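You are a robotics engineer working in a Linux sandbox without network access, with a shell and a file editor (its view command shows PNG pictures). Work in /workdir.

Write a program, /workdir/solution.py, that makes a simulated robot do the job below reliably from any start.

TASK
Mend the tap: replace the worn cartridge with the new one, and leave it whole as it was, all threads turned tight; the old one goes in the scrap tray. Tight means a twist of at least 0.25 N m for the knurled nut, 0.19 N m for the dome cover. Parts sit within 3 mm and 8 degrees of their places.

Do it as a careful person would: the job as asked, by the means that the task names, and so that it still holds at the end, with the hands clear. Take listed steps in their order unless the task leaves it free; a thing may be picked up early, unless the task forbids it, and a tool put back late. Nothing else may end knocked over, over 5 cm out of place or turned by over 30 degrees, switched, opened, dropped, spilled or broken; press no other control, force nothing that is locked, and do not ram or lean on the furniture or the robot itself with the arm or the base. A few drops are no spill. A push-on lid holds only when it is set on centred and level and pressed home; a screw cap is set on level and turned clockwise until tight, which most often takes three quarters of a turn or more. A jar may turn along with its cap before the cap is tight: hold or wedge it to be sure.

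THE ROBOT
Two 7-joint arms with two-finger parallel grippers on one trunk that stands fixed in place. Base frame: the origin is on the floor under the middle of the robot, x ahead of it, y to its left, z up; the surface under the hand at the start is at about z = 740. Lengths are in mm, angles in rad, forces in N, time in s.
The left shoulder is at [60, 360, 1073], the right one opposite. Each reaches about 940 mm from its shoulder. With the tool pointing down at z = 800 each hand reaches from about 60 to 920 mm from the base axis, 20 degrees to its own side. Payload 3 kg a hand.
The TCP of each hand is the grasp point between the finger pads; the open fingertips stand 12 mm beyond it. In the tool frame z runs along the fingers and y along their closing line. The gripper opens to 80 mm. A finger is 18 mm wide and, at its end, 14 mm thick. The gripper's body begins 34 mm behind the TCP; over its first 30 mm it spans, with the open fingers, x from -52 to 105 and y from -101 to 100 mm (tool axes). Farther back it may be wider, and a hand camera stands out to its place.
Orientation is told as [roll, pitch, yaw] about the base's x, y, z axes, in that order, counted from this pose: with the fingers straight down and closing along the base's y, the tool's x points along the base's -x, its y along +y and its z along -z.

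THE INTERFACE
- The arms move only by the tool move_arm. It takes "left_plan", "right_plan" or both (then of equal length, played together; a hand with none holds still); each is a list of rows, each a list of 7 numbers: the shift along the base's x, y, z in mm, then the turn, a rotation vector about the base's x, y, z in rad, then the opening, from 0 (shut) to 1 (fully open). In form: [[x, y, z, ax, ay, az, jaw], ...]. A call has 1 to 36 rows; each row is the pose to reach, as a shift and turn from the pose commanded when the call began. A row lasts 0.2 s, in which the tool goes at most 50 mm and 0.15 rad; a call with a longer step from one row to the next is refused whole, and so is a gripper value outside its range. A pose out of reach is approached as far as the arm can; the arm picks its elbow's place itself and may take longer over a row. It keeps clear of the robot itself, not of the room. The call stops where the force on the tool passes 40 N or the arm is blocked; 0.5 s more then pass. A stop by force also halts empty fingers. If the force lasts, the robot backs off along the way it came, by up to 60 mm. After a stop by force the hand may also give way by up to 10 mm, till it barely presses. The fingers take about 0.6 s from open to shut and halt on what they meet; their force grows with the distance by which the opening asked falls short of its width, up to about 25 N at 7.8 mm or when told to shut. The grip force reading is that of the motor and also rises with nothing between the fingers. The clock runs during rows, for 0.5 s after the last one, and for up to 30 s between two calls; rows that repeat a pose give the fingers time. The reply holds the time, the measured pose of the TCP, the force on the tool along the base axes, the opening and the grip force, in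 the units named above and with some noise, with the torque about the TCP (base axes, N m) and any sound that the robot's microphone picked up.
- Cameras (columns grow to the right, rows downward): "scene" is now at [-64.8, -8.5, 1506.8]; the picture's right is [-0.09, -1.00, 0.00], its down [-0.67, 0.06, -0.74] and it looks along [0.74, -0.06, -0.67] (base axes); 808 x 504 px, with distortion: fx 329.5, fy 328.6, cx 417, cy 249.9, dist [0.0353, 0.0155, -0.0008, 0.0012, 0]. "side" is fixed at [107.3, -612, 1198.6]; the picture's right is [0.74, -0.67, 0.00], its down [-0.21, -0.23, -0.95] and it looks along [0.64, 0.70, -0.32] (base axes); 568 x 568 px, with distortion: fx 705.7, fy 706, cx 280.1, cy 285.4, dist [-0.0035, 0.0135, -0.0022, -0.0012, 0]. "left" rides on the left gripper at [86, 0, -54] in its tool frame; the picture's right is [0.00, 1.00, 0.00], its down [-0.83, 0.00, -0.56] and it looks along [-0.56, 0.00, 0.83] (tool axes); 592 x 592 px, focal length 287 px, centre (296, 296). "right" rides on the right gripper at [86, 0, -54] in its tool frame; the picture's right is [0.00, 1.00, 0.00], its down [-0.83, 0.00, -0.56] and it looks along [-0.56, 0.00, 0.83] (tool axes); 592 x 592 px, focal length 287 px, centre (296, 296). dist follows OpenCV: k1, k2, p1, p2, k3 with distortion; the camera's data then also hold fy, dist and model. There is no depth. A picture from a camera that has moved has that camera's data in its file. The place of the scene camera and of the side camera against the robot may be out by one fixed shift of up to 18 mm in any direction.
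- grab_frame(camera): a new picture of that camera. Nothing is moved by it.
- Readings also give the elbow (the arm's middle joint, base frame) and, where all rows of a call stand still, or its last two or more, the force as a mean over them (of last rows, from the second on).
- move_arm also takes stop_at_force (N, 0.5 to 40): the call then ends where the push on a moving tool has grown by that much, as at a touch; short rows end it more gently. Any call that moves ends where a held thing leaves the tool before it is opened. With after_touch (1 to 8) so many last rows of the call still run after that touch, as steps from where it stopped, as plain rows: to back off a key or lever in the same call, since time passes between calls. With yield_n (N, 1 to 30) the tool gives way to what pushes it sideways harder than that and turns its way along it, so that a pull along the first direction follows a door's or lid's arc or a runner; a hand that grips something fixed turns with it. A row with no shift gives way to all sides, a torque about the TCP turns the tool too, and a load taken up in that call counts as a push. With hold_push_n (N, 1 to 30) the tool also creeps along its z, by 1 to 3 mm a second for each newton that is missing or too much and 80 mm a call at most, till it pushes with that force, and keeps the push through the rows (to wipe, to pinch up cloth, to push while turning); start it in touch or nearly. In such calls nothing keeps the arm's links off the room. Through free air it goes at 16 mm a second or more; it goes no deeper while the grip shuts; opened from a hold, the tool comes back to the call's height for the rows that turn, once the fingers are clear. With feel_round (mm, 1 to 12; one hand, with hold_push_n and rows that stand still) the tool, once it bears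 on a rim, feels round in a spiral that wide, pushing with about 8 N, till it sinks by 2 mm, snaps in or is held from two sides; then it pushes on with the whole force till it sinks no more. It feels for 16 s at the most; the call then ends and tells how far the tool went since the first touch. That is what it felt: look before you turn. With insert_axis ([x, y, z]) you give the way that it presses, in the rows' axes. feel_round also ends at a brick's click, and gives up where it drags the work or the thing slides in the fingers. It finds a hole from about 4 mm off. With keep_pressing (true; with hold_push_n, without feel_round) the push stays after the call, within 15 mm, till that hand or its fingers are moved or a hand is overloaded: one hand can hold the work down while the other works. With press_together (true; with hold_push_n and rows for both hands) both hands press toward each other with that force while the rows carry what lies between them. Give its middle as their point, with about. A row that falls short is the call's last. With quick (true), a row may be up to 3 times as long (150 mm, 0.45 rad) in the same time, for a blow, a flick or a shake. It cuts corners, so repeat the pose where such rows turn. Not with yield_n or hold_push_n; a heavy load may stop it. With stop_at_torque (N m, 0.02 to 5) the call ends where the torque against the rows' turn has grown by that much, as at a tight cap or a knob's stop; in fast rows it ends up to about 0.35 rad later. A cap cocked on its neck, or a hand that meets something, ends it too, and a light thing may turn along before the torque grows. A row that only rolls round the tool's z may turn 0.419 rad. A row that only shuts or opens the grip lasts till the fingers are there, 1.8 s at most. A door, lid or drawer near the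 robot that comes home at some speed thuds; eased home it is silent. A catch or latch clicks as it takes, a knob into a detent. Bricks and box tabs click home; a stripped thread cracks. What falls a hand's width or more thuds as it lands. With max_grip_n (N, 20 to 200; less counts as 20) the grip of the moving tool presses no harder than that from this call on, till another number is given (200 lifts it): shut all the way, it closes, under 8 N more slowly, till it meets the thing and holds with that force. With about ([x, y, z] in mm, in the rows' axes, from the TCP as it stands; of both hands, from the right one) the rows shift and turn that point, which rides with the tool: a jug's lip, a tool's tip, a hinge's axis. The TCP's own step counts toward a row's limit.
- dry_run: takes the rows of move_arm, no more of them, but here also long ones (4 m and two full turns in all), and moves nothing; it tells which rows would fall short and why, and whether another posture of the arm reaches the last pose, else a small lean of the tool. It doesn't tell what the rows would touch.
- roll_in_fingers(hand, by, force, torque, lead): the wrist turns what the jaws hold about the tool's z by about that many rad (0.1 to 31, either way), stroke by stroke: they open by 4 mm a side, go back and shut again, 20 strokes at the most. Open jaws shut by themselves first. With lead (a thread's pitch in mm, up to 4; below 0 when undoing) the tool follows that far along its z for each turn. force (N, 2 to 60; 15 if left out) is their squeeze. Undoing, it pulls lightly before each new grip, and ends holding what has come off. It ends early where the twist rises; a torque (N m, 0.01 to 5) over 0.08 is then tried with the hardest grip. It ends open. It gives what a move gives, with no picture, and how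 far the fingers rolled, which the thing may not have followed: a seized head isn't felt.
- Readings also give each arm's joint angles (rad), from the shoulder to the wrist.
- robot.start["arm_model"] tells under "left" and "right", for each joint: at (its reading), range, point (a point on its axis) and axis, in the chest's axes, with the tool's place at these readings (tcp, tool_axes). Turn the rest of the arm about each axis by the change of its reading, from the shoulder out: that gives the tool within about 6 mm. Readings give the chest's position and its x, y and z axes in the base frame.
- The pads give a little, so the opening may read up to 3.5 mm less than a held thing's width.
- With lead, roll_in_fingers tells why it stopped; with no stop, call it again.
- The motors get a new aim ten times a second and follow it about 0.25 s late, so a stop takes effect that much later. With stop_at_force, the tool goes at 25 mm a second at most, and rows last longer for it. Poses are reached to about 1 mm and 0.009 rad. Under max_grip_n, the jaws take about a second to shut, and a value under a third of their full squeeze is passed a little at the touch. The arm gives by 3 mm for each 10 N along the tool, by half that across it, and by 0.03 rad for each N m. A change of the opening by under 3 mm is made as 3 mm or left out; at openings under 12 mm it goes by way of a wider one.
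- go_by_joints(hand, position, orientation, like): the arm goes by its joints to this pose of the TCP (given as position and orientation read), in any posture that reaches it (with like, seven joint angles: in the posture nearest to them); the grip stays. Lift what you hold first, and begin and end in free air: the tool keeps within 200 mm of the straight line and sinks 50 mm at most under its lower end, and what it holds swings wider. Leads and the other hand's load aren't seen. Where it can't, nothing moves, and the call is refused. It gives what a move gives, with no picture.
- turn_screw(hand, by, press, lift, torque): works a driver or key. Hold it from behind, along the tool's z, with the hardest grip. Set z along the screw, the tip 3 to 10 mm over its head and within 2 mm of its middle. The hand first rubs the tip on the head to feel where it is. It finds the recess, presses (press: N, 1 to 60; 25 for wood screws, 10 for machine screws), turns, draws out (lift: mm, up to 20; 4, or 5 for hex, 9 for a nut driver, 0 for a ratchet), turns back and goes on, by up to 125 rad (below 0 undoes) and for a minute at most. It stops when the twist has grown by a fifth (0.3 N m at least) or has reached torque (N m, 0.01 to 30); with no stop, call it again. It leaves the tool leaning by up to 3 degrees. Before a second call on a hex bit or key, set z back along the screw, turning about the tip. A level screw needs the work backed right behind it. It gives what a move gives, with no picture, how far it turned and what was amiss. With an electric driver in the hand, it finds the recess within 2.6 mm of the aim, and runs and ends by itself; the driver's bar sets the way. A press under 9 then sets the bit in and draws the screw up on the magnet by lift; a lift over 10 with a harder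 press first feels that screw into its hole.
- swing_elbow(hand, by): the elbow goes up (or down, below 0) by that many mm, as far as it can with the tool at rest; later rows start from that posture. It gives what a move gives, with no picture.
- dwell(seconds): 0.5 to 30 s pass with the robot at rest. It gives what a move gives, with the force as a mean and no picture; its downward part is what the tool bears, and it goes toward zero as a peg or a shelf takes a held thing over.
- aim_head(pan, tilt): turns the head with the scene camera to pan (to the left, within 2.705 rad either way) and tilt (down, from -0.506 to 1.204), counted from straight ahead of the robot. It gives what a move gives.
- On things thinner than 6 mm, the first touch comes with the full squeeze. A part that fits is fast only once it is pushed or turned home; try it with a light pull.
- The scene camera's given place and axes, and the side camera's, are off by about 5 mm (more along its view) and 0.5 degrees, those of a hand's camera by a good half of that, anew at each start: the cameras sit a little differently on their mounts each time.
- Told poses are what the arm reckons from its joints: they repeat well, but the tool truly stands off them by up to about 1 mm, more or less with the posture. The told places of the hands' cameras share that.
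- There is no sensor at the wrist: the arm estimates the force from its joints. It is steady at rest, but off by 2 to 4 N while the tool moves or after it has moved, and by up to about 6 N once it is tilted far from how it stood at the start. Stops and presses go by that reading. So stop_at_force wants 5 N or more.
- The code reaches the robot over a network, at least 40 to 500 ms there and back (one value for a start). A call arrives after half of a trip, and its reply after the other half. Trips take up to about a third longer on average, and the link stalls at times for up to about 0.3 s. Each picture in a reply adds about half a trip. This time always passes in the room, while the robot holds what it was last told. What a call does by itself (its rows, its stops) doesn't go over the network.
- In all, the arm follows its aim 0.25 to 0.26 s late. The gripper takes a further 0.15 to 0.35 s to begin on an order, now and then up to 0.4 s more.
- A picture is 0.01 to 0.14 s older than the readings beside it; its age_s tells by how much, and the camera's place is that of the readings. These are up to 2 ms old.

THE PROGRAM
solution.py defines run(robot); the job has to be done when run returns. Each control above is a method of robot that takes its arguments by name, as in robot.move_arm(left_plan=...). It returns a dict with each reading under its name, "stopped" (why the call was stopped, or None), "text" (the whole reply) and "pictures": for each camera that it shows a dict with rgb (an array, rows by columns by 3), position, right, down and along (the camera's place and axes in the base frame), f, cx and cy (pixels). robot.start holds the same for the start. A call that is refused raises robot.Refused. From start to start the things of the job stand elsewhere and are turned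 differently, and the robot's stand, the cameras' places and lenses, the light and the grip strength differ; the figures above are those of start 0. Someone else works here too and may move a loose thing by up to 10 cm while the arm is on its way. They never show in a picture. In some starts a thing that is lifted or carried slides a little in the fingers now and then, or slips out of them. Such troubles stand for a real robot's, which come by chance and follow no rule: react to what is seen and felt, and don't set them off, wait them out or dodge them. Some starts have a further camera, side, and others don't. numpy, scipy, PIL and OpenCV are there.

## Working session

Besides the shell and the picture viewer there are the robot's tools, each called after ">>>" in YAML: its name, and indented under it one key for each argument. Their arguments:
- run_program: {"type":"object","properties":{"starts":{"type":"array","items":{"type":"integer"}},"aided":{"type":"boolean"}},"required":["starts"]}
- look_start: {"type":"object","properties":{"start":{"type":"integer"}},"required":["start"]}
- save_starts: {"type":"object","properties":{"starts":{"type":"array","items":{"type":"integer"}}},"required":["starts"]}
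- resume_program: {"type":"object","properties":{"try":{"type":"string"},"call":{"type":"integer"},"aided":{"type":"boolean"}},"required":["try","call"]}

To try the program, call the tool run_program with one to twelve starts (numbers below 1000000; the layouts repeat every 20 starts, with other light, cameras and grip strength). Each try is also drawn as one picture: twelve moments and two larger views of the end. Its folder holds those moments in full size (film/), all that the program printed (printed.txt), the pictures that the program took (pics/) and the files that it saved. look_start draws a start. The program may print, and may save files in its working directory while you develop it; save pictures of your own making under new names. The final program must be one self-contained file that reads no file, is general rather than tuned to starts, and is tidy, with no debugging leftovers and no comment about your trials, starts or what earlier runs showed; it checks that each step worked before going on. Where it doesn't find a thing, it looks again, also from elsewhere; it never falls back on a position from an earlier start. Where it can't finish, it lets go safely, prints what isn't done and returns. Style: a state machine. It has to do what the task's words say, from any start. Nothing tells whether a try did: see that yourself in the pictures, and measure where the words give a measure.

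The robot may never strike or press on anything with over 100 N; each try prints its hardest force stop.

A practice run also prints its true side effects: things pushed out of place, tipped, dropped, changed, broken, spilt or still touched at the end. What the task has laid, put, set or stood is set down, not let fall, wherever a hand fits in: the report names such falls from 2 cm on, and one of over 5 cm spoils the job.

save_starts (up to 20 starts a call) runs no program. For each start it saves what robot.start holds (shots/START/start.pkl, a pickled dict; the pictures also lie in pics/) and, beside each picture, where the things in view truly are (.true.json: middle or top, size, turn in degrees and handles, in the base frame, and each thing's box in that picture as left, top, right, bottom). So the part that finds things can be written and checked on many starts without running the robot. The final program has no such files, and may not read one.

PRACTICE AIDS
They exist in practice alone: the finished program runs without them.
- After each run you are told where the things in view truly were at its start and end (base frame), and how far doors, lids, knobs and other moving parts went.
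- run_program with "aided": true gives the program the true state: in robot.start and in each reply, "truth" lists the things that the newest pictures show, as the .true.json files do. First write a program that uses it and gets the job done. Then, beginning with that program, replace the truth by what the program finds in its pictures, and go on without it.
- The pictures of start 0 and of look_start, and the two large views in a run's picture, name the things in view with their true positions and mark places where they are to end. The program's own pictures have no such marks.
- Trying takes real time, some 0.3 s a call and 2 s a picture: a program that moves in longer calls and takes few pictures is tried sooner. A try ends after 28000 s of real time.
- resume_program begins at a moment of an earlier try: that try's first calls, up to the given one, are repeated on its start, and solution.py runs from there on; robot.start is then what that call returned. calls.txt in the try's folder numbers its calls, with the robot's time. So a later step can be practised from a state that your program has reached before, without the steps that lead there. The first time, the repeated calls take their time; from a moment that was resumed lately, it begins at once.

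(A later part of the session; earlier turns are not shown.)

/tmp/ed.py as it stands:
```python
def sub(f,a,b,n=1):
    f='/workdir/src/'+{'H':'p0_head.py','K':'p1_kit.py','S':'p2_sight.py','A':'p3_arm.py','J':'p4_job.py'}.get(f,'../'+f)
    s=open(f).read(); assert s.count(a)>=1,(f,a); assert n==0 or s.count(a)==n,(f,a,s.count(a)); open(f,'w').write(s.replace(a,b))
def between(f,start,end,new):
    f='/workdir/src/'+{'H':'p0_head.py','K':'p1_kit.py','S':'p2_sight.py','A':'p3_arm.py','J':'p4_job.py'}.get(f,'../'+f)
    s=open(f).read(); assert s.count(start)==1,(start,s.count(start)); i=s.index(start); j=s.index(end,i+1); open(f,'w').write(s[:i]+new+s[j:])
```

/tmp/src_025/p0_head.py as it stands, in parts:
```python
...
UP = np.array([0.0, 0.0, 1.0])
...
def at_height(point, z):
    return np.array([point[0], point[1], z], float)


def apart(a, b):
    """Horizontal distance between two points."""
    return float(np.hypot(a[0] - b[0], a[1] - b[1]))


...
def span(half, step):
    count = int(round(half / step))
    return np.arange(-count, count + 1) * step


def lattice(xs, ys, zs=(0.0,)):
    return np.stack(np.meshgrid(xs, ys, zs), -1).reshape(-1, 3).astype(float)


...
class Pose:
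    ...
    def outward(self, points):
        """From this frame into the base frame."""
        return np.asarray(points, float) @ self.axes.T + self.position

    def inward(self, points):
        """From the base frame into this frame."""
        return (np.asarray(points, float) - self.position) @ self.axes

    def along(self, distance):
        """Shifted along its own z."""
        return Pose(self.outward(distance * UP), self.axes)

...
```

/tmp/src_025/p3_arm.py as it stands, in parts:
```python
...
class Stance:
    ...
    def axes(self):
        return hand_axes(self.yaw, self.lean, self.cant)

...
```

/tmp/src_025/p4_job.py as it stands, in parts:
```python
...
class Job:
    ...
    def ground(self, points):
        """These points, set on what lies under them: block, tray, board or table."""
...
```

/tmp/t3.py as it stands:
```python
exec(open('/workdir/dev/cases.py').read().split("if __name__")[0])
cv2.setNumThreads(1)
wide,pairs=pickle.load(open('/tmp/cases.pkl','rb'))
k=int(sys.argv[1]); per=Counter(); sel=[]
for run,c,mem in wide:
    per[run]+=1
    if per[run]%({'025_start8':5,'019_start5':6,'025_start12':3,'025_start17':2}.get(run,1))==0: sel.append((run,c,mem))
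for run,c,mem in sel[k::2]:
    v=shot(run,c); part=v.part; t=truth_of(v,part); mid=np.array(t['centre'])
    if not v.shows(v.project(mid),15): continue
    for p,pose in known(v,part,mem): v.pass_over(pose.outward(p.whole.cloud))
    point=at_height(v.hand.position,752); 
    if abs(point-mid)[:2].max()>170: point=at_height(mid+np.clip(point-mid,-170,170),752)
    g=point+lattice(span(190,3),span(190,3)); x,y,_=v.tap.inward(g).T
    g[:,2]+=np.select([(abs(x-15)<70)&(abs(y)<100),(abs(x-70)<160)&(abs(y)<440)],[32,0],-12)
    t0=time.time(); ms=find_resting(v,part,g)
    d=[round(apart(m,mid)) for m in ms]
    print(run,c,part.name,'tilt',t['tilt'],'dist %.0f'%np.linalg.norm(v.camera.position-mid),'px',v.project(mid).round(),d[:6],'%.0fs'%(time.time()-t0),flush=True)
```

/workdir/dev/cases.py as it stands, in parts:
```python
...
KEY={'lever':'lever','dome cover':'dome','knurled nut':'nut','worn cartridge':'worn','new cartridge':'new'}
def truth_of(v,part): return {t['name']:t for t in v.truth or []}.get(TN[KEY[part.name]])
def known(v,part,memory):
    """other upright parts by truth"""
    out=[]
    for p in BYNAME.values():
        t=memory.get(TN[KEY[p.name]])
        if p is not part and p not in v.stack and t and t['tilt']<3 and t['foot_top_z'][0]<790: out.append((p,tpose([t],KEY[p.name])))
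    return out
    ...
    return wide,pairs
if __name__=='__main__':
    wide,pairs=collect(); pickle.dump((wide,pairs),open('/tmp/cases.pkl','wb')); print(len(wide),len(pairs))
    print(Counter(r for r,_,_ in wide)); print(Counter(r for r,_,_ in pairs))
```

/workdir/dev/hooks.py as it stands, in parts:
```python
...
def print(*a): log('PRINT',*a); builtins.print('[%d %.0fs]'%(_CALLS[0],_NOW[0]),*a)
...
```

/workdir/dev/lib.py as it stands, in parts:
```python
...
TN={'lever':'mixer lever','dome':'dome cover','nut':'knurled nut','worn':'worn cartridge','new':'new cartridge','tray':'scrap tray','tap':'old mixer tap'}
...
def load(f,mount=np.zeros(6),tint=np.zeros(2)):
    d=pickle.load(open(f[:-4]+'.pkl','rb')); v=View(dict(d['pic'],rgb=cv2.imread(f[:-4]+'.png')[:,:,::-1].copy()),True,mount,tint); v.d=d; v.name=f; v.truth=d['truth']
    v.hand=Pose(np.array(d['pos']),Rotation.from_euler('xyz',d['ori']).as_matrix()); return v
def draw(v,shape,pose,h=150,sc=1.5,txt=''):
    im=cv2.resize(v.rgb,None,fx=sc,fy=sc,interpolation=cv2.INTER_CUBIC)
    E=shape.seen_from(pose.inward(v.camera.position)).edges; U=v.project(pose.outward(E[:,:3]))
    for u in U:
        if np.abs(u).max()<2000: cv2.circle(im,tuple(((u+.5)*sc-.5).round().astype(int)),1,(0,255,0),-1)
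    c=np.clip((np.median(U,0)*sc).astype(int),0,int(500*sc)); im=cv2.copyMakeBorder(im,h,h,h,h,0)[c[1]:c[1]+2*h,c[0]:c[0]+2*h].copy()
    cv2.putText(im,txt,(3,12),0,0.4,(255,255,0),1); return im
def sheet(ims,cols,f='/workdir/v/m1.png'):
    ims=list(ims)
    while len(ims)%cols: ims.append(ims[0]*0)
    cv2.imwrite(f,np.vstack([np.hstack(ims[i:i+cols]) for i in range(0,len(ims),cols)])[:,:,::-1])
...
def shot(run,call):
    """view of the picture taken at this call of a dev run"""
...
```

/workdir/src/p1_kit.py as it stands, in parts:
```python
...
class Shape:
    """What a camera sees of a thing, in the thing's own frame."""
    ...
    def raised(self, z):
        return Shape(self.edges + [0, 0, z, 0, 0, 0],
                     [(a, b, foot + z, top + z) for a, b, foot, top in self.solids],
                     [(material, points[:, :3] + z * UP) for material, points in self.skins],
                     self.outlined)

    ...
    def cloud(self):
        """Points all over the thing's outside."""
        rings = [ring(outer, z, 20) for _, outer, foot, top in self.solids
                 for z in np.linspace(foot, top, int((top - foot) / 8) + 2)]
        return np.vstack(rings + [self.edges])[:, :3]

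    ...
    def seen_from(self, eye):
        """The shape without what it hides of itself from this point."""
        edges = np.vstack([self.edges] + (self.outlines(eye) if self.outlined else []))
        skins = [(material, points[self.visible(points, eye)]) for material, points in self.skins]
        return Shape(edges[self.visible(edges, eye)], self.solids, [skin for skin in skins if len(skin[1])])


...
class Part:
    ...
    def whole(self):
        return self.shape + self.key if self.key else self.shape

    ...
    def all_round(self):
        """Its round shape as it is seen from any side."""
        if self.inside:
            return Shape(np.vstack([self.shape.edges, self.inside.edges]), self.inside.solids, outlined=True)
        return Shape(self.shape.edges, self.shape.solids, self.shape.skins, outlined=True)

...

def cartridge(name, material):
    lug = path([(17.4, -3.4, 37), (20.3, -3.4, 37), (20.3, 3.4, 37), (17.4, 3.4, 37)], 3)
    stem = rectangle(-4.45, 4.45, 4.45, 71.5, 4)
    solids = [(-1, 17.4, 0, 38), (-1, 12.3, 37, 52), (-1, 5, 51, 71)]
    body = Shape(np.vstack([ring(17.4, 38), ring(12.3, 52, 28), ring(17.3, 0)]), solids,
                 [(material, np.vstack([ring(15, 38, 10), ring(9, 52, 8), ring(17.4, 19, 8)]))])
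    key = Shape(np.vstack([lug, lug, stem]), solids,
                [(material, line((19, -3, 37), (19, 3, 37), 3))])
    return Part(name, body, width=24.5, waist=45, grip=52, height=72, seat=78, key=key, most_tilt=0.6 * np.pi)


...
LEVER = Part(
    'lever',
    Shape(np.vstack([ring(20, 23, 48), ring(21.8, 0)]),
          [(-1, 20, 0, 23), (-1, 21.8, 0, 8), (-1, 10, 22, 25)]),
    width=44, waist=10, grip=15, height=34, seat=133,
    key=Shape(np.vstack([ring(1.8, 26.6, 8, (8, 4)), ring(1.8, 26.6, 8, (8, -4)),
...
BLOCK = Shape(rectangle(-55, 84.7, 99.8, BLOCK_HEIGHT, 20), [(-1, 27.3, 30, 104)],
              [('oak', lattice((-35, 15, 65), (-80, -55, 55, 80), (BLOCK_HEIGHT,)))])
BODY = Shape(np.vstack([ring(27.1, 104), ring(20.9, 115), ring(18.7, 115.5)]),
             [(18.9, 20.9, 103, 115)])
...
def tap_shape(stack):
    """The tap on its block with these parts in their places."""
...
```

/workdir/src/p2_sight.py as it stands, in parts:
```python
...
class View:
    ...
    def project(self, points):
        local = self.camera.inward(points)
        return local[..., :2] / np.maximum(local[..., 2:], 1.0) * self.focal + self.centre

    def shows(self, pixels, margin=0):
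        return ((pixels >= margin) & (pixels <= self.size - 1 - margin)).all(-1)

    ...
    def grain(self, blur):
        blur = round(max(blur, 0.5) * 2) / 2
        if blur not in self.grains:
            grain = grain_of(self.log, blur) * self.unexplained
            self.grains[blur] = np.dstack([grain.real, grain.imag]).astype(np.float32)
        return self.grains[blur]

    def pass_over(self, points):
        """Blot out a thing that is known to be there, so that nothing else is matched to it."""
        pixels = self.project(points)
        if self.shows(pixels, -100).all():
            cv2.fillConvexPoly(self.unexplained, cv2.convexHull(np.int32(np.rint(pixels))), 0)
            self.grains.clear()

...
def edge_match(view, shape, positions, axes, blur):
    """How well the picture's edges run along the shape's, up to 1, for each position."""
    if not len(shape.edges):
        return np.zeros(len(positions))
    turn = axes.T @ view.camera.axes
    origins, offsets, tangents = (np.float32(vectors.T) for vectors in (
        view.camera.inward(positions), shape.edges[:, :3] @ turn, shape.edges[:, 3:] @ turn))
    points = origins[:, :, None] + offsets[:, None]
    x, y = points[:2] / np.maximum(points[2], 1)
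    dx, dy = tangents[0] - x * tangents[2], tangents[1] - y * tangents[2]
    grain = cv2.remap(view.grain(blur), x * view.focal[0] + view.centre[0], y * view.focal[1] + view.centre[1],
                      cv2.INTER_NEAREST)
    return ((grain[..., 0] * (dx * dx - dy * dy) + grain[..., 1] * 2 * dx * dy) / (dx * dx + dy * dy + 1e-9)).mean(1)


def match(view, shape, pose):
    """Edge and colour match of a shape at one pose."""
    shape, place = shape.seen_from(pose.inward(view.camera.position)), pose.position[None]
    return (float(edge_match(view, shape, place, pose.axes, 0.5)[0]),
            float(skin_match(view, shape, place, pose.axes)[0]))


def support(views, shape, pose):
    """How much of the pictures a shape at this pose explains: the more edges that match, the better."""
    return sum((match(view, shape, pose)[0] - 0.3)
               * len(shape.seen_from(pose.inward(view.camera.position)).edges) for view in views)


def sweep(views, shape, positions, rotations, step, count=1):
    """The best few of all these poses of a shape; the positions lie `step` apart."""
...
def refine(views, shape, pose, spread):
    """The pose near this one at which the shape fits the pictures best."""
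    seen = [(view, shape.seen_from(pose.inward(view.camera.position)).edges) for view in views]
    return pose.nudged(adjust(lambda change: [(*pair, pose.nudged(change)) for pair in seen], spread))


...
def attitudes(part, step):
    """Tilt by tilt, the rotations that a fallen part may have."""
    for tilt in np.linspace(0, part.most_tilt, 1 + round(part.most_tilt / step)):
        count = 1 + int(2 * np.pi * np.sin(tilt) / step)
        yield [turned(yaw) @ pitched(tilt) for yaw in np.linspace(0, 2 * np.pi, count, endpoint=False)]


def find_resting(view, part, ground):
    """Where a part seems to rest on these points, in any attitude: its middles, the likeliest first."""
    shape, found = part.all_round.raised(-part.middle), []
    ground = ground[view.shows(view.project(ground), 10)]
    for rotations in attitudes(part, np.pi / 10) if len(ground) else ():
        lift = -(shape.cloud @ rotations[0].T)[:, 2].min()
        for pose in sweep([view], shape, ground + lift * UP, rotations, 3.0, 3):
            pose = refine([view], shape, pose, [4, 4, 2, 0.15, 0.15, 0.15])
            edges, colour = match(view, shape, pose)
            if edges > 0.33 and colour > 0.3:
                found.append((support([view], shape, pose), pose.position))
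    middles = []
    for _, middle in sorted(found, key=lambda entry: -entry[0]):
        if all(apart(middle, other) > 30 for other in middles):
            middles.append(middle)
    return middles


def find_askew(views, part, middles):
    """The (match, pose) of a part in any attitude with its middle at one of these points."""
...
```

```bash
cd /workdir && cat > /tmp/t5.py <<'E'
exec(open('/workdir/dev/cases.py').read().split("if __name__")[0])
wide,pairs=pickle.load(open('/tmp/cases.pkl','rb'))
M={(r,c):m for r,c,m in wide}; ims=[]
for run,c in [('025_start8',187),('025_start6',359),('025_start8',474)]:
    v=shot(run,c); part=v.part; t=truth_of(v,part); mid=np.array(t['centre'])
    for p,pose in known(v,part,M[run,c]): v.pass_over(pose.outward(p.whole.cloud))
    point=at_height(v.hand.position,752); step=4.5
    if abs(point-mid)[:2].max()>170: point=at_height(mid+np.clip(point-mid,-170,170),752)
    g=point+lattice(span(190,step),span(190,step)); x,y,_=v.tap.inward(g).T
    g[:,2]+=np.select([(abs(x-15)<70)&(abs(y)<100),(abs(x-70)<160)&(abs(y)<440)],[32,0],-12)
    g=g[v.shows(v.project(g),10)]
    shape=part.all_round.raised(-part.middle); res=[]; bare=replace(shape,skins=[])
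    for i,rotations in enumerate(attitudes(part,np.pi/10)):
        lift=-(shape.cloud@rotations[0].T)[:,2].min()
        for k,pose in enumerate(sweep([v],bare,g+lift*UP,rotations,step,6)):
            q=refine([v],shape,pose,[4,4,4,.2,.2,.2]); res.append((support([v],shape,q),q))
    res.sort(key=lambda e:-e[0])
    ims+=[draw(v,shape,q,h=110,sc=1.5,txt='%.0f tilt %.0f'%(s,np.degrees(q.tilt))) for s,q in res[:6]]
sheet(ims,6)
E
python /tmp/t5.py
```

```text
(no output)
```

View /workdir/v/m1.png

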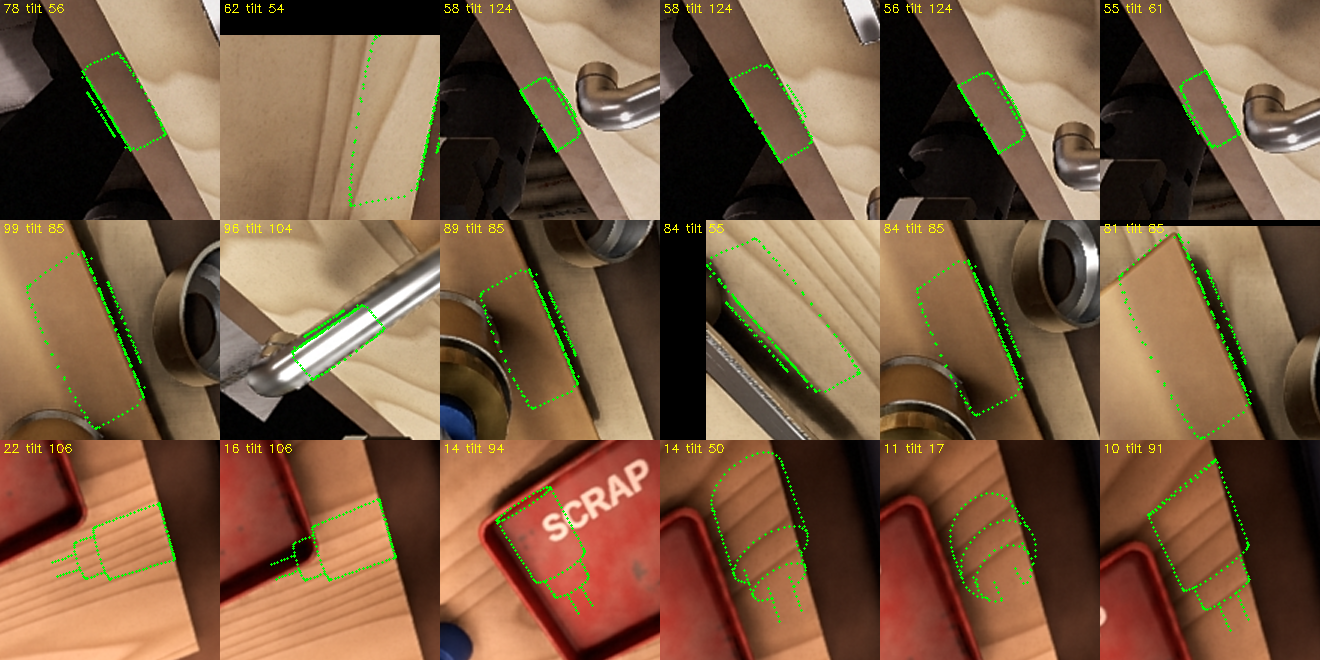

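```bash
cd /workdir && cat > /tmp/e3.py <<'E'
exec(open('/tmp/ed.py').read())
sub('K','''[skin for skin in skins if len(skin[1])])''','''[skin for skin in skins if len(skin[1])],
                     self.outlined)''')
between('S','''    return ((grain[..., 0] * (dx''','''def match(view''','''    square = dx * dx + dy * dy + 1e-9
    cosine, sine = (dx * dx - dy * dy) / square, 2 * dx * dy / square
    if not shape.outlined:
        return (grain[..., 0] * cosine + grain[..., 1] * sine).mean(1)
    # Seen from its side a tube is mostly parallel lines, which must not be enough for a match.
    weight = np.sqrt(square)
    weight /= weight.sum(1, keepdims=True)
    cosine, sine = (part - (weight * part).sum(1, keepdims=True) for part in (cosine, sine))
    return ((weight * (grain[..., 0] * cosine + grain[..., 1] * sine)).sum(1)
            / np.maximum((weight * (cosine * cosine + sine * sine)).sum(1), 0.5))


''')
between('S','''    ground = ground[view.shows(view.project(ground), 10)]
    for rotations in''','''    middles = []''','''    ground = ground[view.shows(view.project(ground), 10)]
    _, tiles = np.unique((ground[:, :2] - ground[:1, :2]) // 128, axis=0, return_inverse=True)
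    for rotations in attitudes(part, np.pi / 10):
        lift = -(shape.cloud @ rotations[0].T)[:, 2].min()
        for tile in set(tiles):
            for pose in sweep([view], shape, ground[tiles == tile] + lift * UP, rotations, 4.0, 2):
                pose = refine([view], shape, pose, [4, 4, 4, 0.2, 0.2, 0.2])
                edges, colour = match(view, shape, pose)
                if edges > 0.33 and colour > 0.3:
                    found.append((support([view], shape, pose), pose.position))
''')
sub('S','''    middles = []
    for _, middle in sorted(found, key=lambda entry: -entry[0]):
        if all(apart(middle, other) > 30 for other in middles):
            middles.append(middle)
''','''    middles = []; find_resting.scores = []
    for _, middle in sorted(found, key=lambda entry: -entry[0]):
        if all(apart(middle, other) > 30 for other in middles):
            middles.append(middle); find_resting.scores.append(round(_))
''')
E
python /tmp/e3.py; sed -i 's/span(190,3),span(190,3)/span(188,4),span(188,4)/; s/d\[:6\],/d[:4],find_resting.scores[:4],/' /tmp/t3.py
(OMP_NUM_THREADS=1 python /tmp/t3.py 0 > /tmp/o0 2>&1 &  OMP_NUM_THREADS=1 python /tmp/t3.py 1 > /tmp/o1 2>&1; wait); sort /tmp/o0 /tmp/o1 | sed 's/cartridge//; s/_start/_/'
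```

```text
019_12 1438 new  tilt 90 dist 241 px [390.  59.] [8] [73] 9s
019_12 1441 new  tilt 90 dist 287 px [362. 186.] [9] [73] 7s
019_12 1444 new  tilt 90 dist 233 px [303.  88.] [8] [69] 9s
019_12 1447 new  tilt 90 dist 239 px [289. 186.] [10] [70] 7s
019_12 1450 new  tilt 90 dist 242 px [301. 203.] [8] [74] 9s
019_5 131 lever tilt 176 dist 312 px [307. 244.] [42, 150, 138, 196] [41, 21, 18, 16] 9s
019_5 165 lever tilt 176 dist 248 px [280. 148.] [40, 127, 184, 118] [34, 17, 14, 13] 5s
019_5 208 lever tilt 176 dist 292 px [315. 166.] [42, 128, 228, 280] [39, 18, 16, 14] 6s
019_5 254 lever tilt 176 dist 247 px [304. 144.] [40, 238, 135, 73] [34, 18, 17, 15] 6s
025_12 256 worn  tilt 77 dist 338 px [267. 321.] [221, 252, 136, 6] [24, 24, 13, 12] 6s
025_12 265 worn  tilt 77 dist 274 px [260. 241.] [6, 176, 175, 117] [52, 13, 10, 10] 6s
025_12 281 worn  tilt 77 dist 288 px [498. 229.] [292, 15, 380, 279] [22, 22, 19, 12] 6s
025_12 290 worn  tilt 77 dist 351 px [273. 336.] [34, 6, 112, 59] [18, 16, 13, 10] 6s
025_12 300 worn  tilt 77 dist 275 px [263. 243.] [6, 54, 86, 129] [45, 17, 10, 9] 6s
025_12 309 worn  tilt 77 dist 318 px [273. 355.] [31, 94, 13, 235] [14, 12, 10, 8] 6s
025_12 318 worn  tilt 77 dist 230 px [299. 205.] [7, 248, 89, 151] [38, 26, 20, 15] 8s
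025_16 77 lever tilt 176 dist 308 px [226. 234.] [44, 121, 99, 152] [41, 19, 15, 13] 6s
025_16 80 lever tilt 176 dist 254 px [337. 220.] [40, 194, 115, 21] [32, 24, 20, 14] 8s
025_16 83 lever tilt 176 dist 251 px [258. 211.] [41, 132, 190, 131] [31, 20, 19, 15] 6s
025_17 247 worn  tilt 90 dist 409 px [245. 396.] [364, 210, 360, 18] [19, 18, 18, 17] 9s
025_17 272 worn  tilt 90 dist 500 px [249. 441.] [58, 187, 210, 105] [20, 17, 16, 16] 10s
025_17 288 worn  tilt 90 dist 515 px [409. 437.] [135, 181, 351, 204] [24, 20, 17, 16] 8s
025_17 307 worn  tilt 90 dist 502 px [330. 443.] [132, 166, 114, 119] [21, 21, 17, 16] 9s
025_17 325 worn  tilt 90 dist 481 px [391. 427.] [177, 219, 131, 184] [27, 27, 22, 21] 10s
025_17 344 worn  tilt 90 dist 502 px [326. 444.] [131, 181, 162, 133] [20, 20, 19, 19] 9s
025_3 277 new  tilt 90 dist 367 px [453. 334.] [10] [50] 11s
025_3 280 new  tilt 90 dist 348 px [ 47. 248.] [10] [56] 9s
025_3 287 new  tilt 90 dist 368 px [453. 334.] [10, 35] [49, 3] 11s
025_3 290 new  tilt 90 dist 348 px [ 50. 250.] [10] [58] 8s
025_3 293 new  tilt 90 dist 386 px [ 90. 258.] [11] [51] 9s
025_3 296 new  tilt 90 dist 355 px [204. 295.] [12] [54] 9s
025_3 300 new  tilt 90 dist 248 px [301. 197.] [7, 39] [60, 12] 8s
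025_3 304 new  tilt 90 dist 249 px [300. 198.] [7] [62] 10s
025_6 359 dome cover tilt 152 dist 257 px [395. 107.] [1, 32, 213, 198] [80, 57, 49, 47] 12s
025_6 362 dome cover tilt 152 dist 296 px [304. 291.] [41, 90, 119, 73] [56, 53, 37, 31] 17s
025_8 152 dome cover tilt 90 dist 255 px [114. 133.] [320, 98, 8, 290] [49, 44, 32, 31] 14s
025_8 168 dome cover tilt 90 dist 266 px [ 81. 127.] [303, 4, 307, 299] [80, 52, 44, 39] 13s
025_8 187 dome cover tilt 90 dist 231 px [287. 197.] [126, 104, 153, 60] [35, 29, 26, 26] 12s
025_8 205 dome cover tilt 90 dist 230 px [293. 190.] [105, 204, 112, 152] [33, 32, 30, 26] 13s
025_8 366 worn  tilt 68 dist 401 px [237. 357.] [24, 176, 279, 308] [28, 19, 15, 14] 9s
025_8 382 worn  tilt 68 dist 264 px [111. 109.] [8, 146, 102, 316] [25, 16, 16, 13] 6s
025_8 420 worn  tilt 68 dist 294 px [187. 286.] [8, 129, 40, 98] [30, 15, 9, 8] 8s
025_8 474 worn  tilt 68 dist 287 px [147. 111.] [205, 158, 77, 131] [27, 15, 13, 13] 8s
025_8 492 worn  tilt 68 dist 275 px [298.  29.] [184, 3, 161, 362] [18, 13, 12, 12] 8s
025_8 508 worn  tilt 68 dist 282 px [195. 268.] [5, 121, 128, 266] [25, 19, 12, 11] 8s
```

```bash
cd /workdir && cat > /tmp/t6.py <<'E'
exec(open('/workdir/dev/cases.py').read().split("if __name__")[0])
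cv2.setNumThreads(1)
wide,pairs=pickle.load(open('/tmp/cases.pkl','rb'))
out=[]
for run,cs,mem in pairs[int(sys.argv[1])::2]:
    vs=[shot(run,c) for c in cs]; v=vs[0]; part=v.part
    if part is None or run=='019_start5' and cs[0]>170: continue
    pts=[w.hand.position-20*w.hand.axes[:,0] for w in vs]; point=np.mean(pts,0)
    on_tap=apart(point,v.tap.position)<12
    x,y,_=v.tap.inward(point); g=752+np.select([(abs(x-15)<70)&(abs(y)<100),(abs(x-70)<160)&(abs(y)<440)],[32,0],-12)
    point=v.tap.along(part.seat+part.middle).position if on_tap else at_height(point,g+3)
    for w in vs:
        for p,pose in known(v,part,mem): w.pass_over(pose.outward(p.whole.cloud))
    (q,col),pose=find_askew(vs,part,point+lattice(span(15,3),span(15,3),np.arange(0,54 if on_tap else 33,3)))
    t=mem[TN[KEY[part.name]]]; c=pose.outward([39.3,0,17] if part is LEVER else [0,0,part.height/2])
    err=np.linalg.norm(c-t['centre']); sh=part.all_round+part.key if part.key else part.all_round
    print('%-5s %s q %.2f'%(part.name[:5],'TRUE ' if err<8 else 'near ' if err<25 else 'false',q),[round(match(w,sh,pose)[0],2) for w in vs],'col %.2f sup %3.0f low %3.0f tilt %3.0f/%3.0f err %.0f'%(col,support(vs,sh,pose),pose.outward(part.whole.cloud)[:,2].min()-g,np.degrees(pose.tilt),t['tilt'],err),'TAP' if on_tap else '',run[1:].replace('start',''),cs[1],flush=True)
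E
(OMP_NUM_THREADS=1 timeout 570 python /tmp/t6.py 0 > /tmp/o0 2>&1 &  OMP_NUM_THREADS=1 timeout 570 python /tmp/t6.py 1 > /tmp/o1 2>&1; wait); sort /tmp/o0 /tmp/o1 | awk '$2!="false" || $4>0.33'; cat /tmp/o0 /tmp/o1 | wc -l
```

```text
dome  TRUE  q 0.43 [0.44, 0.42] col 1.00 sup  33 low   2 tilt  89/ 90 err 8  25_8 162
dome  TRUE  q 0.67 [0.7, 0.64] col 1.00 sup  91 low  -2 tilt  89/ 90 err 2  25_8 190
dome  TRUE  q 0.68 [0.67, 0.69] col 1.00 sup 134 low  -2 tilt  95/ 90 err 2  25_8 208
dome  TRUE  q 0.73 [0.73, 0.73] col 1.00 sup 130 low  76 tilt   0/  0 err 1 TAP 19_12 136
dome  TRUE  q 0.74 [0.74, 0.74] col 1.00 sup 132 low  75 tilt   1/  0 err 1 TAP 25_13 159
dome  TRUE  q 0.74 [0.74, 0.75] col 1.00 sup 134 low  75 tilt   0/  0 err 1 TAP 25_0 147
dome  TRUE  q 0.76 [0.74, 0.78] col 1.00 sup 138 low  75 tilt   1/  0 err 1 TAP 25_18 143
dome  TRUE  q 0.86 [0.86, 0.86] col 1.00 sup 158 low  -0 tilt   1/  0 err 1  25_8 244
dome  TRUE  q 0.88 [0.88, 0.88] col 1.00 sup 164 low   0 tilt   1/  0 err 1  25_17 150
dome  TRUE  q 0.88 [0.89, 0.87] col 1.00 sup 162 low   0 tilt   1/  0 err 2  25_3 149
dome  TRUE  q 0.91 [0.93, 0.89] col 1.00 sup 172 low  -0 tilt   0/  0 err 1  25_1 440
dome  false q 0.43 [0.4, 0.46] col 1.00 sup  32 low   4 tilt 116/ 90 err 161  25_8 181
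dome  false q 0.57 [0.55, 0.59] col 1.00 sup  80 low  70 tilt   3/152 err 144 TAP 25_6 362
knurl TRUE  q 0.61 [0.57, 0.65] col 1.00 sup  78 low  78 tilt   1/  0 err 1 TAP 25_14 229
knurl TRUE  q 0.64 [0.63, 0.66] col 1.00 sup  88 low  78 tilt   1/  0 err 1 TAP 25_0 243
knurl TRUE  q 0.65 [0.62, 0.68] col 1.00 sup  89 low  78 tilt   0/  0 err 1 TAP 25_8 310
knurl TRUE  q 0.92 [0.89, 0.94] col 1.00 sup 161 low  -1 tilt   1/  0 err 2  25_13 344
knurl TRUE  q 0.93 [0.91, 0.94] col 1.00 sup 168 low  -4 tilt   8/  0 err 2  25_12 222
knurl TRUE  q 0.94 [0.94, 0.94] col 1.00 sup 167 low   1 tilt   1/  0 err 1  25_3 223
knurl TRUE  q 0.94 [0.94, 0.94] col 1.00 sup 168 low  -1 tilt   2/  0 err 0  25_16 280
knurl TRUE  q 0.94 [0.95, 0.94] col 1.00 sup 167 low  -0 tilt   1/  0 err 1  25_12 372
knurl TRUE  q 0.96 [0.96, 0.95] col 1.00 sup 170 low   0 tilt   1/  0 err 1  25_1 228
lever TRUE  q 0.69 [0.8, 0.59] col 1.00 sup  95 low 102 tilt   1/  0 err 2 TAP 25_14 80
lever TRUE  q 0.70 [0.68, 0.72] col 1.00 sup  91 low  -1 tilt   1/  0 err 2  25_12 89
lever TRUE  q 0.73 [0.74, 0.72] col 1.00 sup  79 low  -0 tilt 173/176 err 1  25_16 83
lever TRUE  q 0.73 [0.75, 0.72] col 1.00 sup 104 low 104 tilt  10/  9 err 3 TAP 25_13 78
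lever TRUE  q 0.74 [0.76, 0.72] col 1.00 sup 100 low  -5 tilt   8/  0 err 4  25_3 570
lever TRUE  q 0.74 [0.76, 0.73] col 1.00 sup 104 low  -1 tilt   1/  0 err 1  25_17 85
lever TRUE  q 0.76 [0.74, 0.79] col 1.00 sup 105 low  -1 tilt   1/  0 err 2  25_1 95
lever TRUE  q 0.79 [0.79, 0.79] col 1.00 sup 113 low  -1 tilt   6/  0 err 5  25_11 91
lever TRUE  q 0.79 [0.86, 0.72] col 1.00 sup  95 low   2 tilt 174/176 err 2  19_5 115
lever TRUE  q 0.81 [0.88, 0.75] col 1.00 sup 101 low   2 tilt 174/176 err 2  19_5 168
lever TRUE  q 0.83 [0.88, 0.77] col 1.00 sup  99 low   1 tilt 175/176 err 1  19_5 142
lever false q 0.34 [0.19, 0.49] col 1.00 sup   3 low  83 tilt  30/  0 err 104 TAP 25_11 115
lever false q 0.34 [0.21, 0.47] col 1.00 sup   4 low  86 tilt  31/  0 err 103 TAP 25_11 127
lever false q 0.35 [0.35, 0.36] col 1.00 sup  12 low  90 tilt 120/176 err 311 TAP 19_5 88
lever false q 0.36 [0.17, 0.55] col 1.00 sup   7 low  87 tilt  26/  0 err 105 TAP 25_11 82
lever false q 0.37 [0.22, 0.52] col 1.00 sup  14 low  60 tilt  45/  0 err 106 TAP 25_11 139
new c TRUE  q 0.73 [0.74, 0.72] col 0.43 sup 128 low   2 tilt   0/  0 err 2  25_0 354
new c TRUE  q 0.74 [0.75, 0.72] col 0.93 sup 184 low  -6 tilt  87/ 90 err 4  25_3 304
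new c TRUE  q 0.77 [0.79, 0.75] col 0.62 sup 140 low  -1 tilt   0/  0 err 2  25_3 366
new c TRUE  q 0.77 [0.79, 0.76] col 0.76 sup 209 low  -4 tilt  91/ 90 err 2  25_3 329
new c TRUE  q 0.82 [0.81, 0.82] col 0.65 sup 222 low  -3 tilt  90/ 90 err 2  19_12 1450
new c false q 0.24 [0.27, 0.2] col 0.11 sup -25 low  56 tilt  63/  0 err 64 TAP 25_0 344
new c false q 0.40 [0.35, 0.45] col 0.00 sup  26 low  44 tilt   7/ 90 err 251 TAP 25_3 290
new c false q 0.41 [0.38, 0.44] col 0.00 sup  32 low  43 tilt  17/ 90 err 253 TAP 25_3 280
worn  TRUE  q 0.49 [0.47, 0.5] col 0.83 sup  60 low  45 tilt   7/  0 err 3 TAP 25_18 269
worn  TRUE  q 0.55 [0.56, 0.54] col 0.91 sup  76 low  45 tilt   7/  0 err 1 TAP 25_14 277
worn  TRUE  q 0.63 [0.6, 0.66] col 0.94 sup 100 low   4 tilt   0/  0 err 3  25_16 314
worn  TRUE  q 0.67 [0.64, 0.71] col 0.93 sup 111 low   3 tilt   0/  0 err 2  25_3 255
worn  TRUE  q 0.67 [0.67, 0.68] col 0.93 sup 173 low   4 tilt  80/ 77 err 3  25_12 321
worn  false q 0.34 [0.26, 0.43] col 0.92 sup  19 low  13 tilt 108/  0 err 166  25_18 391
worn  false q 0.35 [0.23, 0.47] col 0.83 sup  20 low  11 tilt 106/  0 err 165  25_18 421
worn  false q 0.35 [0.3, 0.4] col 1.00 sup  21 low  -6 tilt 114/ 68 err 137  25_8 382
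worn  false q 0.36 [0.33, 0.39] col 0.51 sup  27 low -11 tilt 107/ 90 err 130  25_17 262
worn  false q 0.37 [0.34, 0.4] col 1.00 sup  32 low  -7 tilt 108/ 68 err 164  25_8 373
worn  false q 0.38 [0.35, 0.41] col 0.81 sup  24 low  41 tilt  21/ 90 err 279 TAP 25_17 244
126
```

```bash
cd /workdir && cat > /tmp/t7.py <<'E'
exec(open('/workdir/dev/cases.py').read().split("if __name__")[0])
wide,pairs=pickle.load(open('/tmp/cases.pkl','rb'))
def scene(stack,part,rise):
    s=part.shape.raised(part.seat+rise)
    if part.turns: s.solids=[(-1,*x[1:]) for x in s.solids]
    return tap_shape(stack)+Shape(s.edges,s.solids)
for run,cs,mem in pairs:
    vs=[shot(run,c) for c in cs]; v=vs[0]; part=v.part
    if part is None or part is LEVER: continue
    point=np.mean([w.hand.position-20*w.hand.axes[:,0] for w in vs],0)
    if apart(point,v.tap.position)>12: continue
    tap=refine(vs,tap_shape([] if part.skins else v.stack[:1]) if 0 else BLOCK+BODY,v.tap,[1,1,0,0,0,.01])
    base=support(vs,tap_shape(v.stack),tap); g=[support(vs,scene(v.stack,part,r),tap)-base for r in np.arange(-2,14,1.)]
    t=mem[TN[KEY[part.name]]]
    print(run,cs[1],part.name[:5],[p.name[:3] for p in v.stack],'true rise',t['foot_top_z'][0]-752-part.seat if apart(t['centre'],tap.position)<6 else None,'base %.0f'%base,'best',np.argmax(g)-2,np.round(g).astype(int))
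E
python /tmp/t7.py
```

```text
019_start12 136 dome  ['wor', 'knu'] true rise 3.0 base 119 best 3 [ 39  52  50  65  72  85  56  39  15  -4 -13 -21 -35 -41 -45 -52]
025_start0 147 dome  ['wor', 'knu'] true rise 3.0 base 115 best 3 [ 43  59  60  73  87  93  69  48  20   1  -5 -12 -20 -30 -42 -47]
025_start0 243 knurl ['wor'] true rise 4.0 base 110 best 4 [ 40  48  61  71  88 102 109 101  91  76  67  54  36  27   2  -4]
025_start0 344 new c [] true rise None base 170 best -2 [ 15   8   3  -5 -10 -16 -20 -26 -31 -30 -31 -37 -44 -54 -55 -55]
025_start13 159 dome  ['wor', 'knu'] true rise 3.0 base 109 best 3 [ 48  66  69  83  95 102  73  53  35  15   3 -11 -20 -30 -36 -36]
025_start14 229 knurl ['wor'] true rise 4.0 base 132 best 4 [ 16  22  33  50  68  77  81  78  73  62  42  35  32  22 -12 -28]
025_start14 277 worn  [] true rise 0.0 base 138 best -1 [ 44  51  51  43  35  28  19   8  -2  -6 -12 -14 -13 -12 -11 -11]
025_start17 244 worn  [] true rise None base 184 best -2 [  9   7  -3  -8 -14 -22 -25 -22 -33 -43 -48 -53 -61 -62 -69 -70]
025_start17 250 worn  [] true rise None base 173 best -1 [  6   9  -1  -5 -18 -23 -25 -28 -34 -38 -42 -49 -58 -62 -67 -70]
025_start18 143 dome  ['wor', 'knu'] true rise 3.0 base 102 best 3 [ 46  71  72  82  93 100  59  45  29  12  -7 -20 -24 -30 -33 -36]
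025_start18 269 worn  [] true rise 0.0 base 141 best 0 [ 47  47  49  39  38  28  27  13   4  -2 -10 -16 -23 -25 -23 -24]
025_start3 280 new c [] true rise None base 173 best -2 [  9   7   4  -3 -13 -19 -19 -18 -25 -29 -34 -32 -43 -47 -52 -52]
025_start3 290 new c [] true rise None base 180 best -2 [ 13   8   3  -9 -11 -12 -18 -17 -28 -36 -37 -41 -40 -51 -53 -56]
025_start6 362 dome  ['new', 'knu'] true rise None base 215 best -2 [ -20  -48  -57  -57  -60  -56  -88  -89  -90  -97 -107 -116 -118 -122 -113 -118]
025_start8 310 knurl ['wor'] true rise 4.0 base 102 best 3 [ 40  42  60  75  94 103 103  99  87  77  68  63  44  28 -10 -15]
```

```bash
cd /workdir && awk '$1>=403 && $1<=413' runs/025_start8/log.txt | cut -c1-260; echo; grep -n -B8 "no place to look" runs/025_start18/log.txt | cut -c1-250 | head -40; echo; awk '$1>=58 && $1<=72' runs/025_start16/log.txt | cut -c1-280
```

```text
 403 1091.7    picture left
 405 1096.4    move l 19 [32.7 14.1  0. ] 2.20  -> [535.7, 322.6, 952.4] [0.004, 0.0, -0.061] F [-0.9, -2.0, -0.6] Mz -0.19 op 33.8 0.1 
 406 1096.4    picture left
 406 1096.4 ASKEW 0.50 worn cartridge [522.  347.2 798.5] axis [0.17, -0.29, -0.94] tilt 160 mid [528.3 336.8 764.6] | truth {'centre': [681.0, -112.0, 770.0], 'tilt': 68, 'foot_top_z': [733.0, 806.0]}
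 408 1123.7    move l 3 [ 77.  -27.8  40. ] 0.00  -> [612.4, 295.1, 992.7] [0.005, 0.002, -0.066] F [-0.5, -1.0, 0.1] Mz -0.24 op 33.8 0.0 
 409 1123.7    picture left
 409 1123.7 PRINT CHECK_PLACE: no place to look from is in reach
 409 1123.7 STATE RECOVER worn cartridge left
 409 1123.7 STATE CHOOSE worn cartridge left
 409 1123.7 STATE CHECK_PLACE worn cartridge left
 411 1142.4    move l 14 [ -22.  -480.6  -10.2] 0.00  -> [591.4, -184.2, 983.3] [-0.005, -0.005, -0.064] F [-0.8, 0.2, -0.2] Mz -0.17 op 33.8 0.1 
 412 1144.0    move l 1 [-1.  -1.3 -0.8] -0.00  -> [589.9, -186.9, 981.9] [0.004, 0.004, -0.064] F [-0.5, 0.6, -0.3] Mz -0.14 op 33.8 0.1 
 413 1144.0    picture left
 413 1144.0 TRAY [ 573.7 -183.6  752.2] yaw 90.1 tilt 0.0 ERR [3.7 1.4 0.2] -89.9 truetilt 0

371- 336  773.3 ASKEW 0.30 worn cartridge [597.3 331.7 739. ] axis [-0.16, 0.82, 0.56] tilt 56 mid [591.6 361.1 759. ] | truth {'centre': [688.0, 196.0, 866.0], 'tilt': 0, 'foot_top_z': [830.0, 902.0]}
372- 338  799.4    move l 3 [  2.6 -65.1  40. ] -0.00  -> [618.5, 306.1, 992.3] [0.002, 0.002, 0.028] F [-2.3, 2.2, -1.8] Mz 0.1 op 19.2 0.1 
373- 339  799.4    picture left
374- 341  816.2    move l 19 [-20.1  33.4 -40. ] -2.23  -> [597.6, 339.8, 952.6] [0.0, 0.005, -2.201] F [-1.7, 0.4, 3.0] Mz 0.11 op 19.2 0.1 
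375- 342  816.2    picture left
376- 344  821.1    move l 19 [31.8 16.   0. ] 2.20  -> [629.6, 355.8, 952.1] [0.002, 0.002, 0.0] F [0.2, 1.4, -0.6] Mz 0.18 op 19.2 0.0 
377- 345  821.1    picture left
378- 345  821.1 ASKEW 0.44 worn cartridge [627.9 375.1 802.9] axis [-0.01, -0.25, -0.97] tilt 165 mid [627.5 366.  768. ] | truth {'centre': [688.0, 196.0, 866.0], 'tilt': 0, 'foot_top_z': [830.0, 902.0]}
379: 345  821.1 PRINT CHECK_PLACE: no place to look from is in reach
--
556- 537 1607.4    dry left hand would fall short: row 2, 3, 4 (row 2: joint 1 at its end (1 is at the shoulder); short by 91.0 mm and 0.611 rad; another posture of the arm reaches the last pose)
557- 538 1607.4    dry left hand would fall short: row 2, 3, 4 (row 2: joint 1 at its end (1 is at the shoulder); short by 90.0 mm and 0.611 rad; another posture of the arm reaches the last pose)
558- 539 1607.4    dry left hand would fall short: row 2, 3, 4 (row 2: joint 1 at its end (1 is at the shoulder); short by 91.0 mm and 0.733 rad; another posture of the arm reaches the last pose)
559- 540 1607.4    dry left hand would fall short: row 2, 3, 4, 5 (row 2: joint 1 at its end (1 is at the shoulder); short by 18.0 mm and 0.157 rad; another posture of the arm reaches the last pose)
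560- 541 1607.4    dry left hand would fall short: row 2, 3, 4, 5 (row 2: joint 1 at its end (1 is at the shoulder); short by 18.0 mm and 0.192 rad; another posture of the arm reaches the last pose)
561- 542 1607.4    dry left hand would fall short: row 2, 3, 4, 5 (row 2: joint 1 at its end (1 is at the shoulder); short by 18.0 mm and 0.227 rad; another posture of the arm reaches the last pose)
562- 543 1607.4    dry left hand would fall short: row 2, 3, 4, 5 (row 2: joint 1 at its end (1 is at the shoulder); short by 18.0 mm and 0.227 rad; another posture of the arm reaches the last pose)
563- 544 1607.4    dry left hand would fall short: row 3, 4, 5, 6 (row 3: joint 1 at its end (1 is at the shoulder); short by 36.0 mm and 0.541 rad; another posture of the arm reaches the last pose)
564: 544 1607.4 PRINT CHECK_PLACE: no place to look from is in reach
--
577- 554 1607.4    dry left hand would fall short: row 2, 3, 4 (row 2: joint 1 at its end (1 is at the shoulder); short by 101.0 mm and 0.541 rad; another posture of the arm reaches the last pose)
578- 555 1607.4    dry left hand would fall short: row 3, 4, 5, 6 (row 3: joint 1 at its end (1 is at the shoulder); short by 37.0 mm and 0.576 rad; another posture of the arm reaches the last pose)
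579- 556 1607.4    dry left hand would fall short: row 2, 3, 4 (row 2: joint 1 at its end (1 is at the shoulder); short by 98.0 mm and 0.663 rad; another posture of the arm reaches the last pose)
580- 557 1607.4    dry left hand would fall short: row 2, 3, 4, 5 (row 2: joint 1 at its end (1 is at the shoulder); short by 21.0 mm and 0.279 rad; another posture of the arm reaches the last pose)
581- 558 1607.4    dry left hand would fall short: row 2, 3, 4, 5 (row 2: joint 1 at its end (1 is at the shoulder); short by 21.0 mm and 0.262 rad; another posture of the arm reaches the last pose)
582- 559 1607.4    dry left hand would fall short: row 2, 3, 4 (row 2: joint 1 at its end (1 is at the shoulder); short by 95.0 mm and 0.803 rad; another posture of the arm reaches the last pose)
583- 560 1607.4    dry left hand would fall short: row 2, 3, 4, 5 (row 2: joint 1 at its end (1 is at the shoulder); short by 22.0 mm and 0.244 rad; another posture of the arm reaches the last pose)
584- 561 1607.4    dry left hand would fall short: row 2, 3, 4, 5 (row 2: joint 1 at its end (1 is at the shoulder); short by 23.0 mm and 0.209 rad; another posture of the arm reaches the last pose)
585: 561 1607.4 PRINT CHECK_PLACE: no place to look from is in reach
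--
598- 571 1607.4    dry left hand would fall short: row 2, 3, 4 (row 2: joint 1 at its end (1 is at the shoulder); short by 101.0 mm and 0.541 rad; another posture of the arm reaches the last pose)
599- 572 1607.4    dry left hand would fall short: row 3, 4, 5, 6 (row 3: joint 1 at its end (1 is at the shoulder); short by 37.0 mm and 0.576 rad; another posture of the arm reaches the last pose)
600- 573 1607.4    dry left hand would fall short: row 2, 3, 4 (row 2: joint 1 at its end (1 is at the shoulder); short by 98.0 mm and 0.663 rad; another posture of the arm reaches the last pose)
601- 574 1607.4    dry left hand would fall short: row 2, 3, 4, 5 (row 2: joint 1 at its end (1 is at the shoulder); short by 21.0 mm and 0.279 rad; another posture of the arm reaches the last pose)
602- 575 1607.4    dry left hand would fall short: row 2, 3, 4, 5 (row 2: joint 1 at its end (1 is at the shoulder); short by 21.0 mm and 0.262 rad; another posture of the arm reaches the last pose)
603- 576 1607.4    dry left hand would fall short: row 2, 3, 4 (row 2: joint 1 at its end (1 is at the shoulder); short by 95.0 mm and 0.803 rad; another posture of the arm reaches the last pose)
604- 577 1607.4    dry left hand would fall short: row 2, 3, 4, 5 (row 2: joint 1 at its end (1 is at the shoulder); short by 22.0 mm and 0.244 rad; another posture of the arm reaches the last pose)
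605- 578 1607.4    dry left hand would fall short: row 2, 3, 4, 5 (row 2: joint 1 at its end (1 is at the shoulder); short by 23.0 mm and 0.209 rad; another posture of the arm reaches the last pose)
606: 578 1607.4 PRINT CHECK_PLACE: no place to look from is in reach
--

  58  109.3    move l 2 [0.  0.  2.5] 0.00  -> [539.7, 95.2, 900.2] [-0.002, -0.354, -2.445] F [-2.7, 1.5, -4.1] Mz -0.15 op 43.6 24.0 
  59  110.5    move l 2 [0.  0.  2.5] 0.00  -> [540.0, 94.4, 905.8] [-0.002, -0.354, -2.445] F [-4.2, 2.0, -2.1] Mz -0.02 op 43.6 23.5 ['heard: pop']
  60  112.2    move l 4 [ 0.   0.  17.4] 0.00 {'stop_at_force': 11} -> [540.0, 94.8, 922.6] [-0.002, -0.353, -2.445] F [1.2, 2.3, -0.9] Mz 0.08 op 43.6 23.8 
  61  112.2    picture left
  61  112.2 HELD lever False [ 0.1  0.5 -0.8] tilt 20.6 | [540.1  94.2 906.9] yaw 179.8 tilt 0.4 ERR [-0.2 -0.8 -1.1] -0.2 truetilt 0
  61  112.2 STATE PUT_DOWN lever left
  62  112.2 STANCE (array([380.4, 275.4, 768. ]), np.float64(-0.8), np.float64(-0.36), 0.0)
  63  115.8    move l 2 [ 0.   0.  29.6] 0.00  -> [539.9, 95.0, 951.8] [-0.004, -0.353, -2.445] F [1.0, 1.6, -0.2] Mz -0.18 op 43.6 24.2 
  64  120.1    move l 17 [-159.7  180.5    0. ] 1.63  -> [380.4, 275.3, 952.2] [-0.005, 0.0, -0.799] F [0.0, 0.1, -1.0] Mz 0.07 op 43.6 23.9 
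  65  121.7    move l 3 [0. 0. 0.] -0.00  -> [380.7, 275.8, 951.7] [-0.002, -0.361, -0.801] F [0.8, -0.3, -0.2] Mz 0.09 op 43.6 24.1 
  66  122.8    move l 6 [   0.     0.  -139.2] 0.00  -> [380.9, 275.6, 946.3] [-0.002, -0.361, -0.801] F [0.1, 0.5, -1.0] Mz 0.02 op 43.6 24.2 ["left hand out of reach, approached as far as the arm can: row 1 (row 1: the arm would meet the robot's body; s"]
  67  123.9    move l 6 [  -0.5   -0.2 -133.3] 0.00  -> [380.9, 275.5, 946.5] [-0.002, -0.361, -0.801] F [0.2, 0.5, -0.8] Mz 0.02 op 43.6 24.2 ["left hand out of reach, approached as far as the arm can: row 1 (row 1: the arm would meet the robot's body; s"]
  68  125.0    move l 6 [  -0.5   -0.1 -133.5] 0.00  -> [380.9, 275.6, 946.4] [-0.002, -0.361, -0.801] F [0.1, 0.5, -0.9] Mz 0.04 op 43.6 23.8 ["left hand out of reach, approached as far as the arm can: row 1 (row 1: the arm would meet the robot's body; s"]
  68  125.0 PRINT PUT_DOWN: the left hand did not get where it should
  68  125.0 STATE RECOVER lever left
  69  126.0    move l 1 [0.  0.  5.8] 0.00  -> [381.0, 275.4, 952.3] [-0.002, -0.361, -0.801] F [-1.2, 0.9, -0.8] Mz -0.18 op 43.6 24.6 
  71  127.6    move l 1 [ 6.7 -7.1  9.7] 0.00  -> [387.2, 268.6, 961.8] [-0.002, -0.36, -0.801] F [-1.0, 0.7, -1.3] Mz -0.16 op 43.6 23.7 
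  72  129.4    move l 5 [0. 0. 0.] -0.08  -> [387.3, 268.0, 961.4] [-0.472, -0.391, -0.701] F [-1.0, 1.2, 0.2] Mz 0.08 op 43.6 24.4 
```

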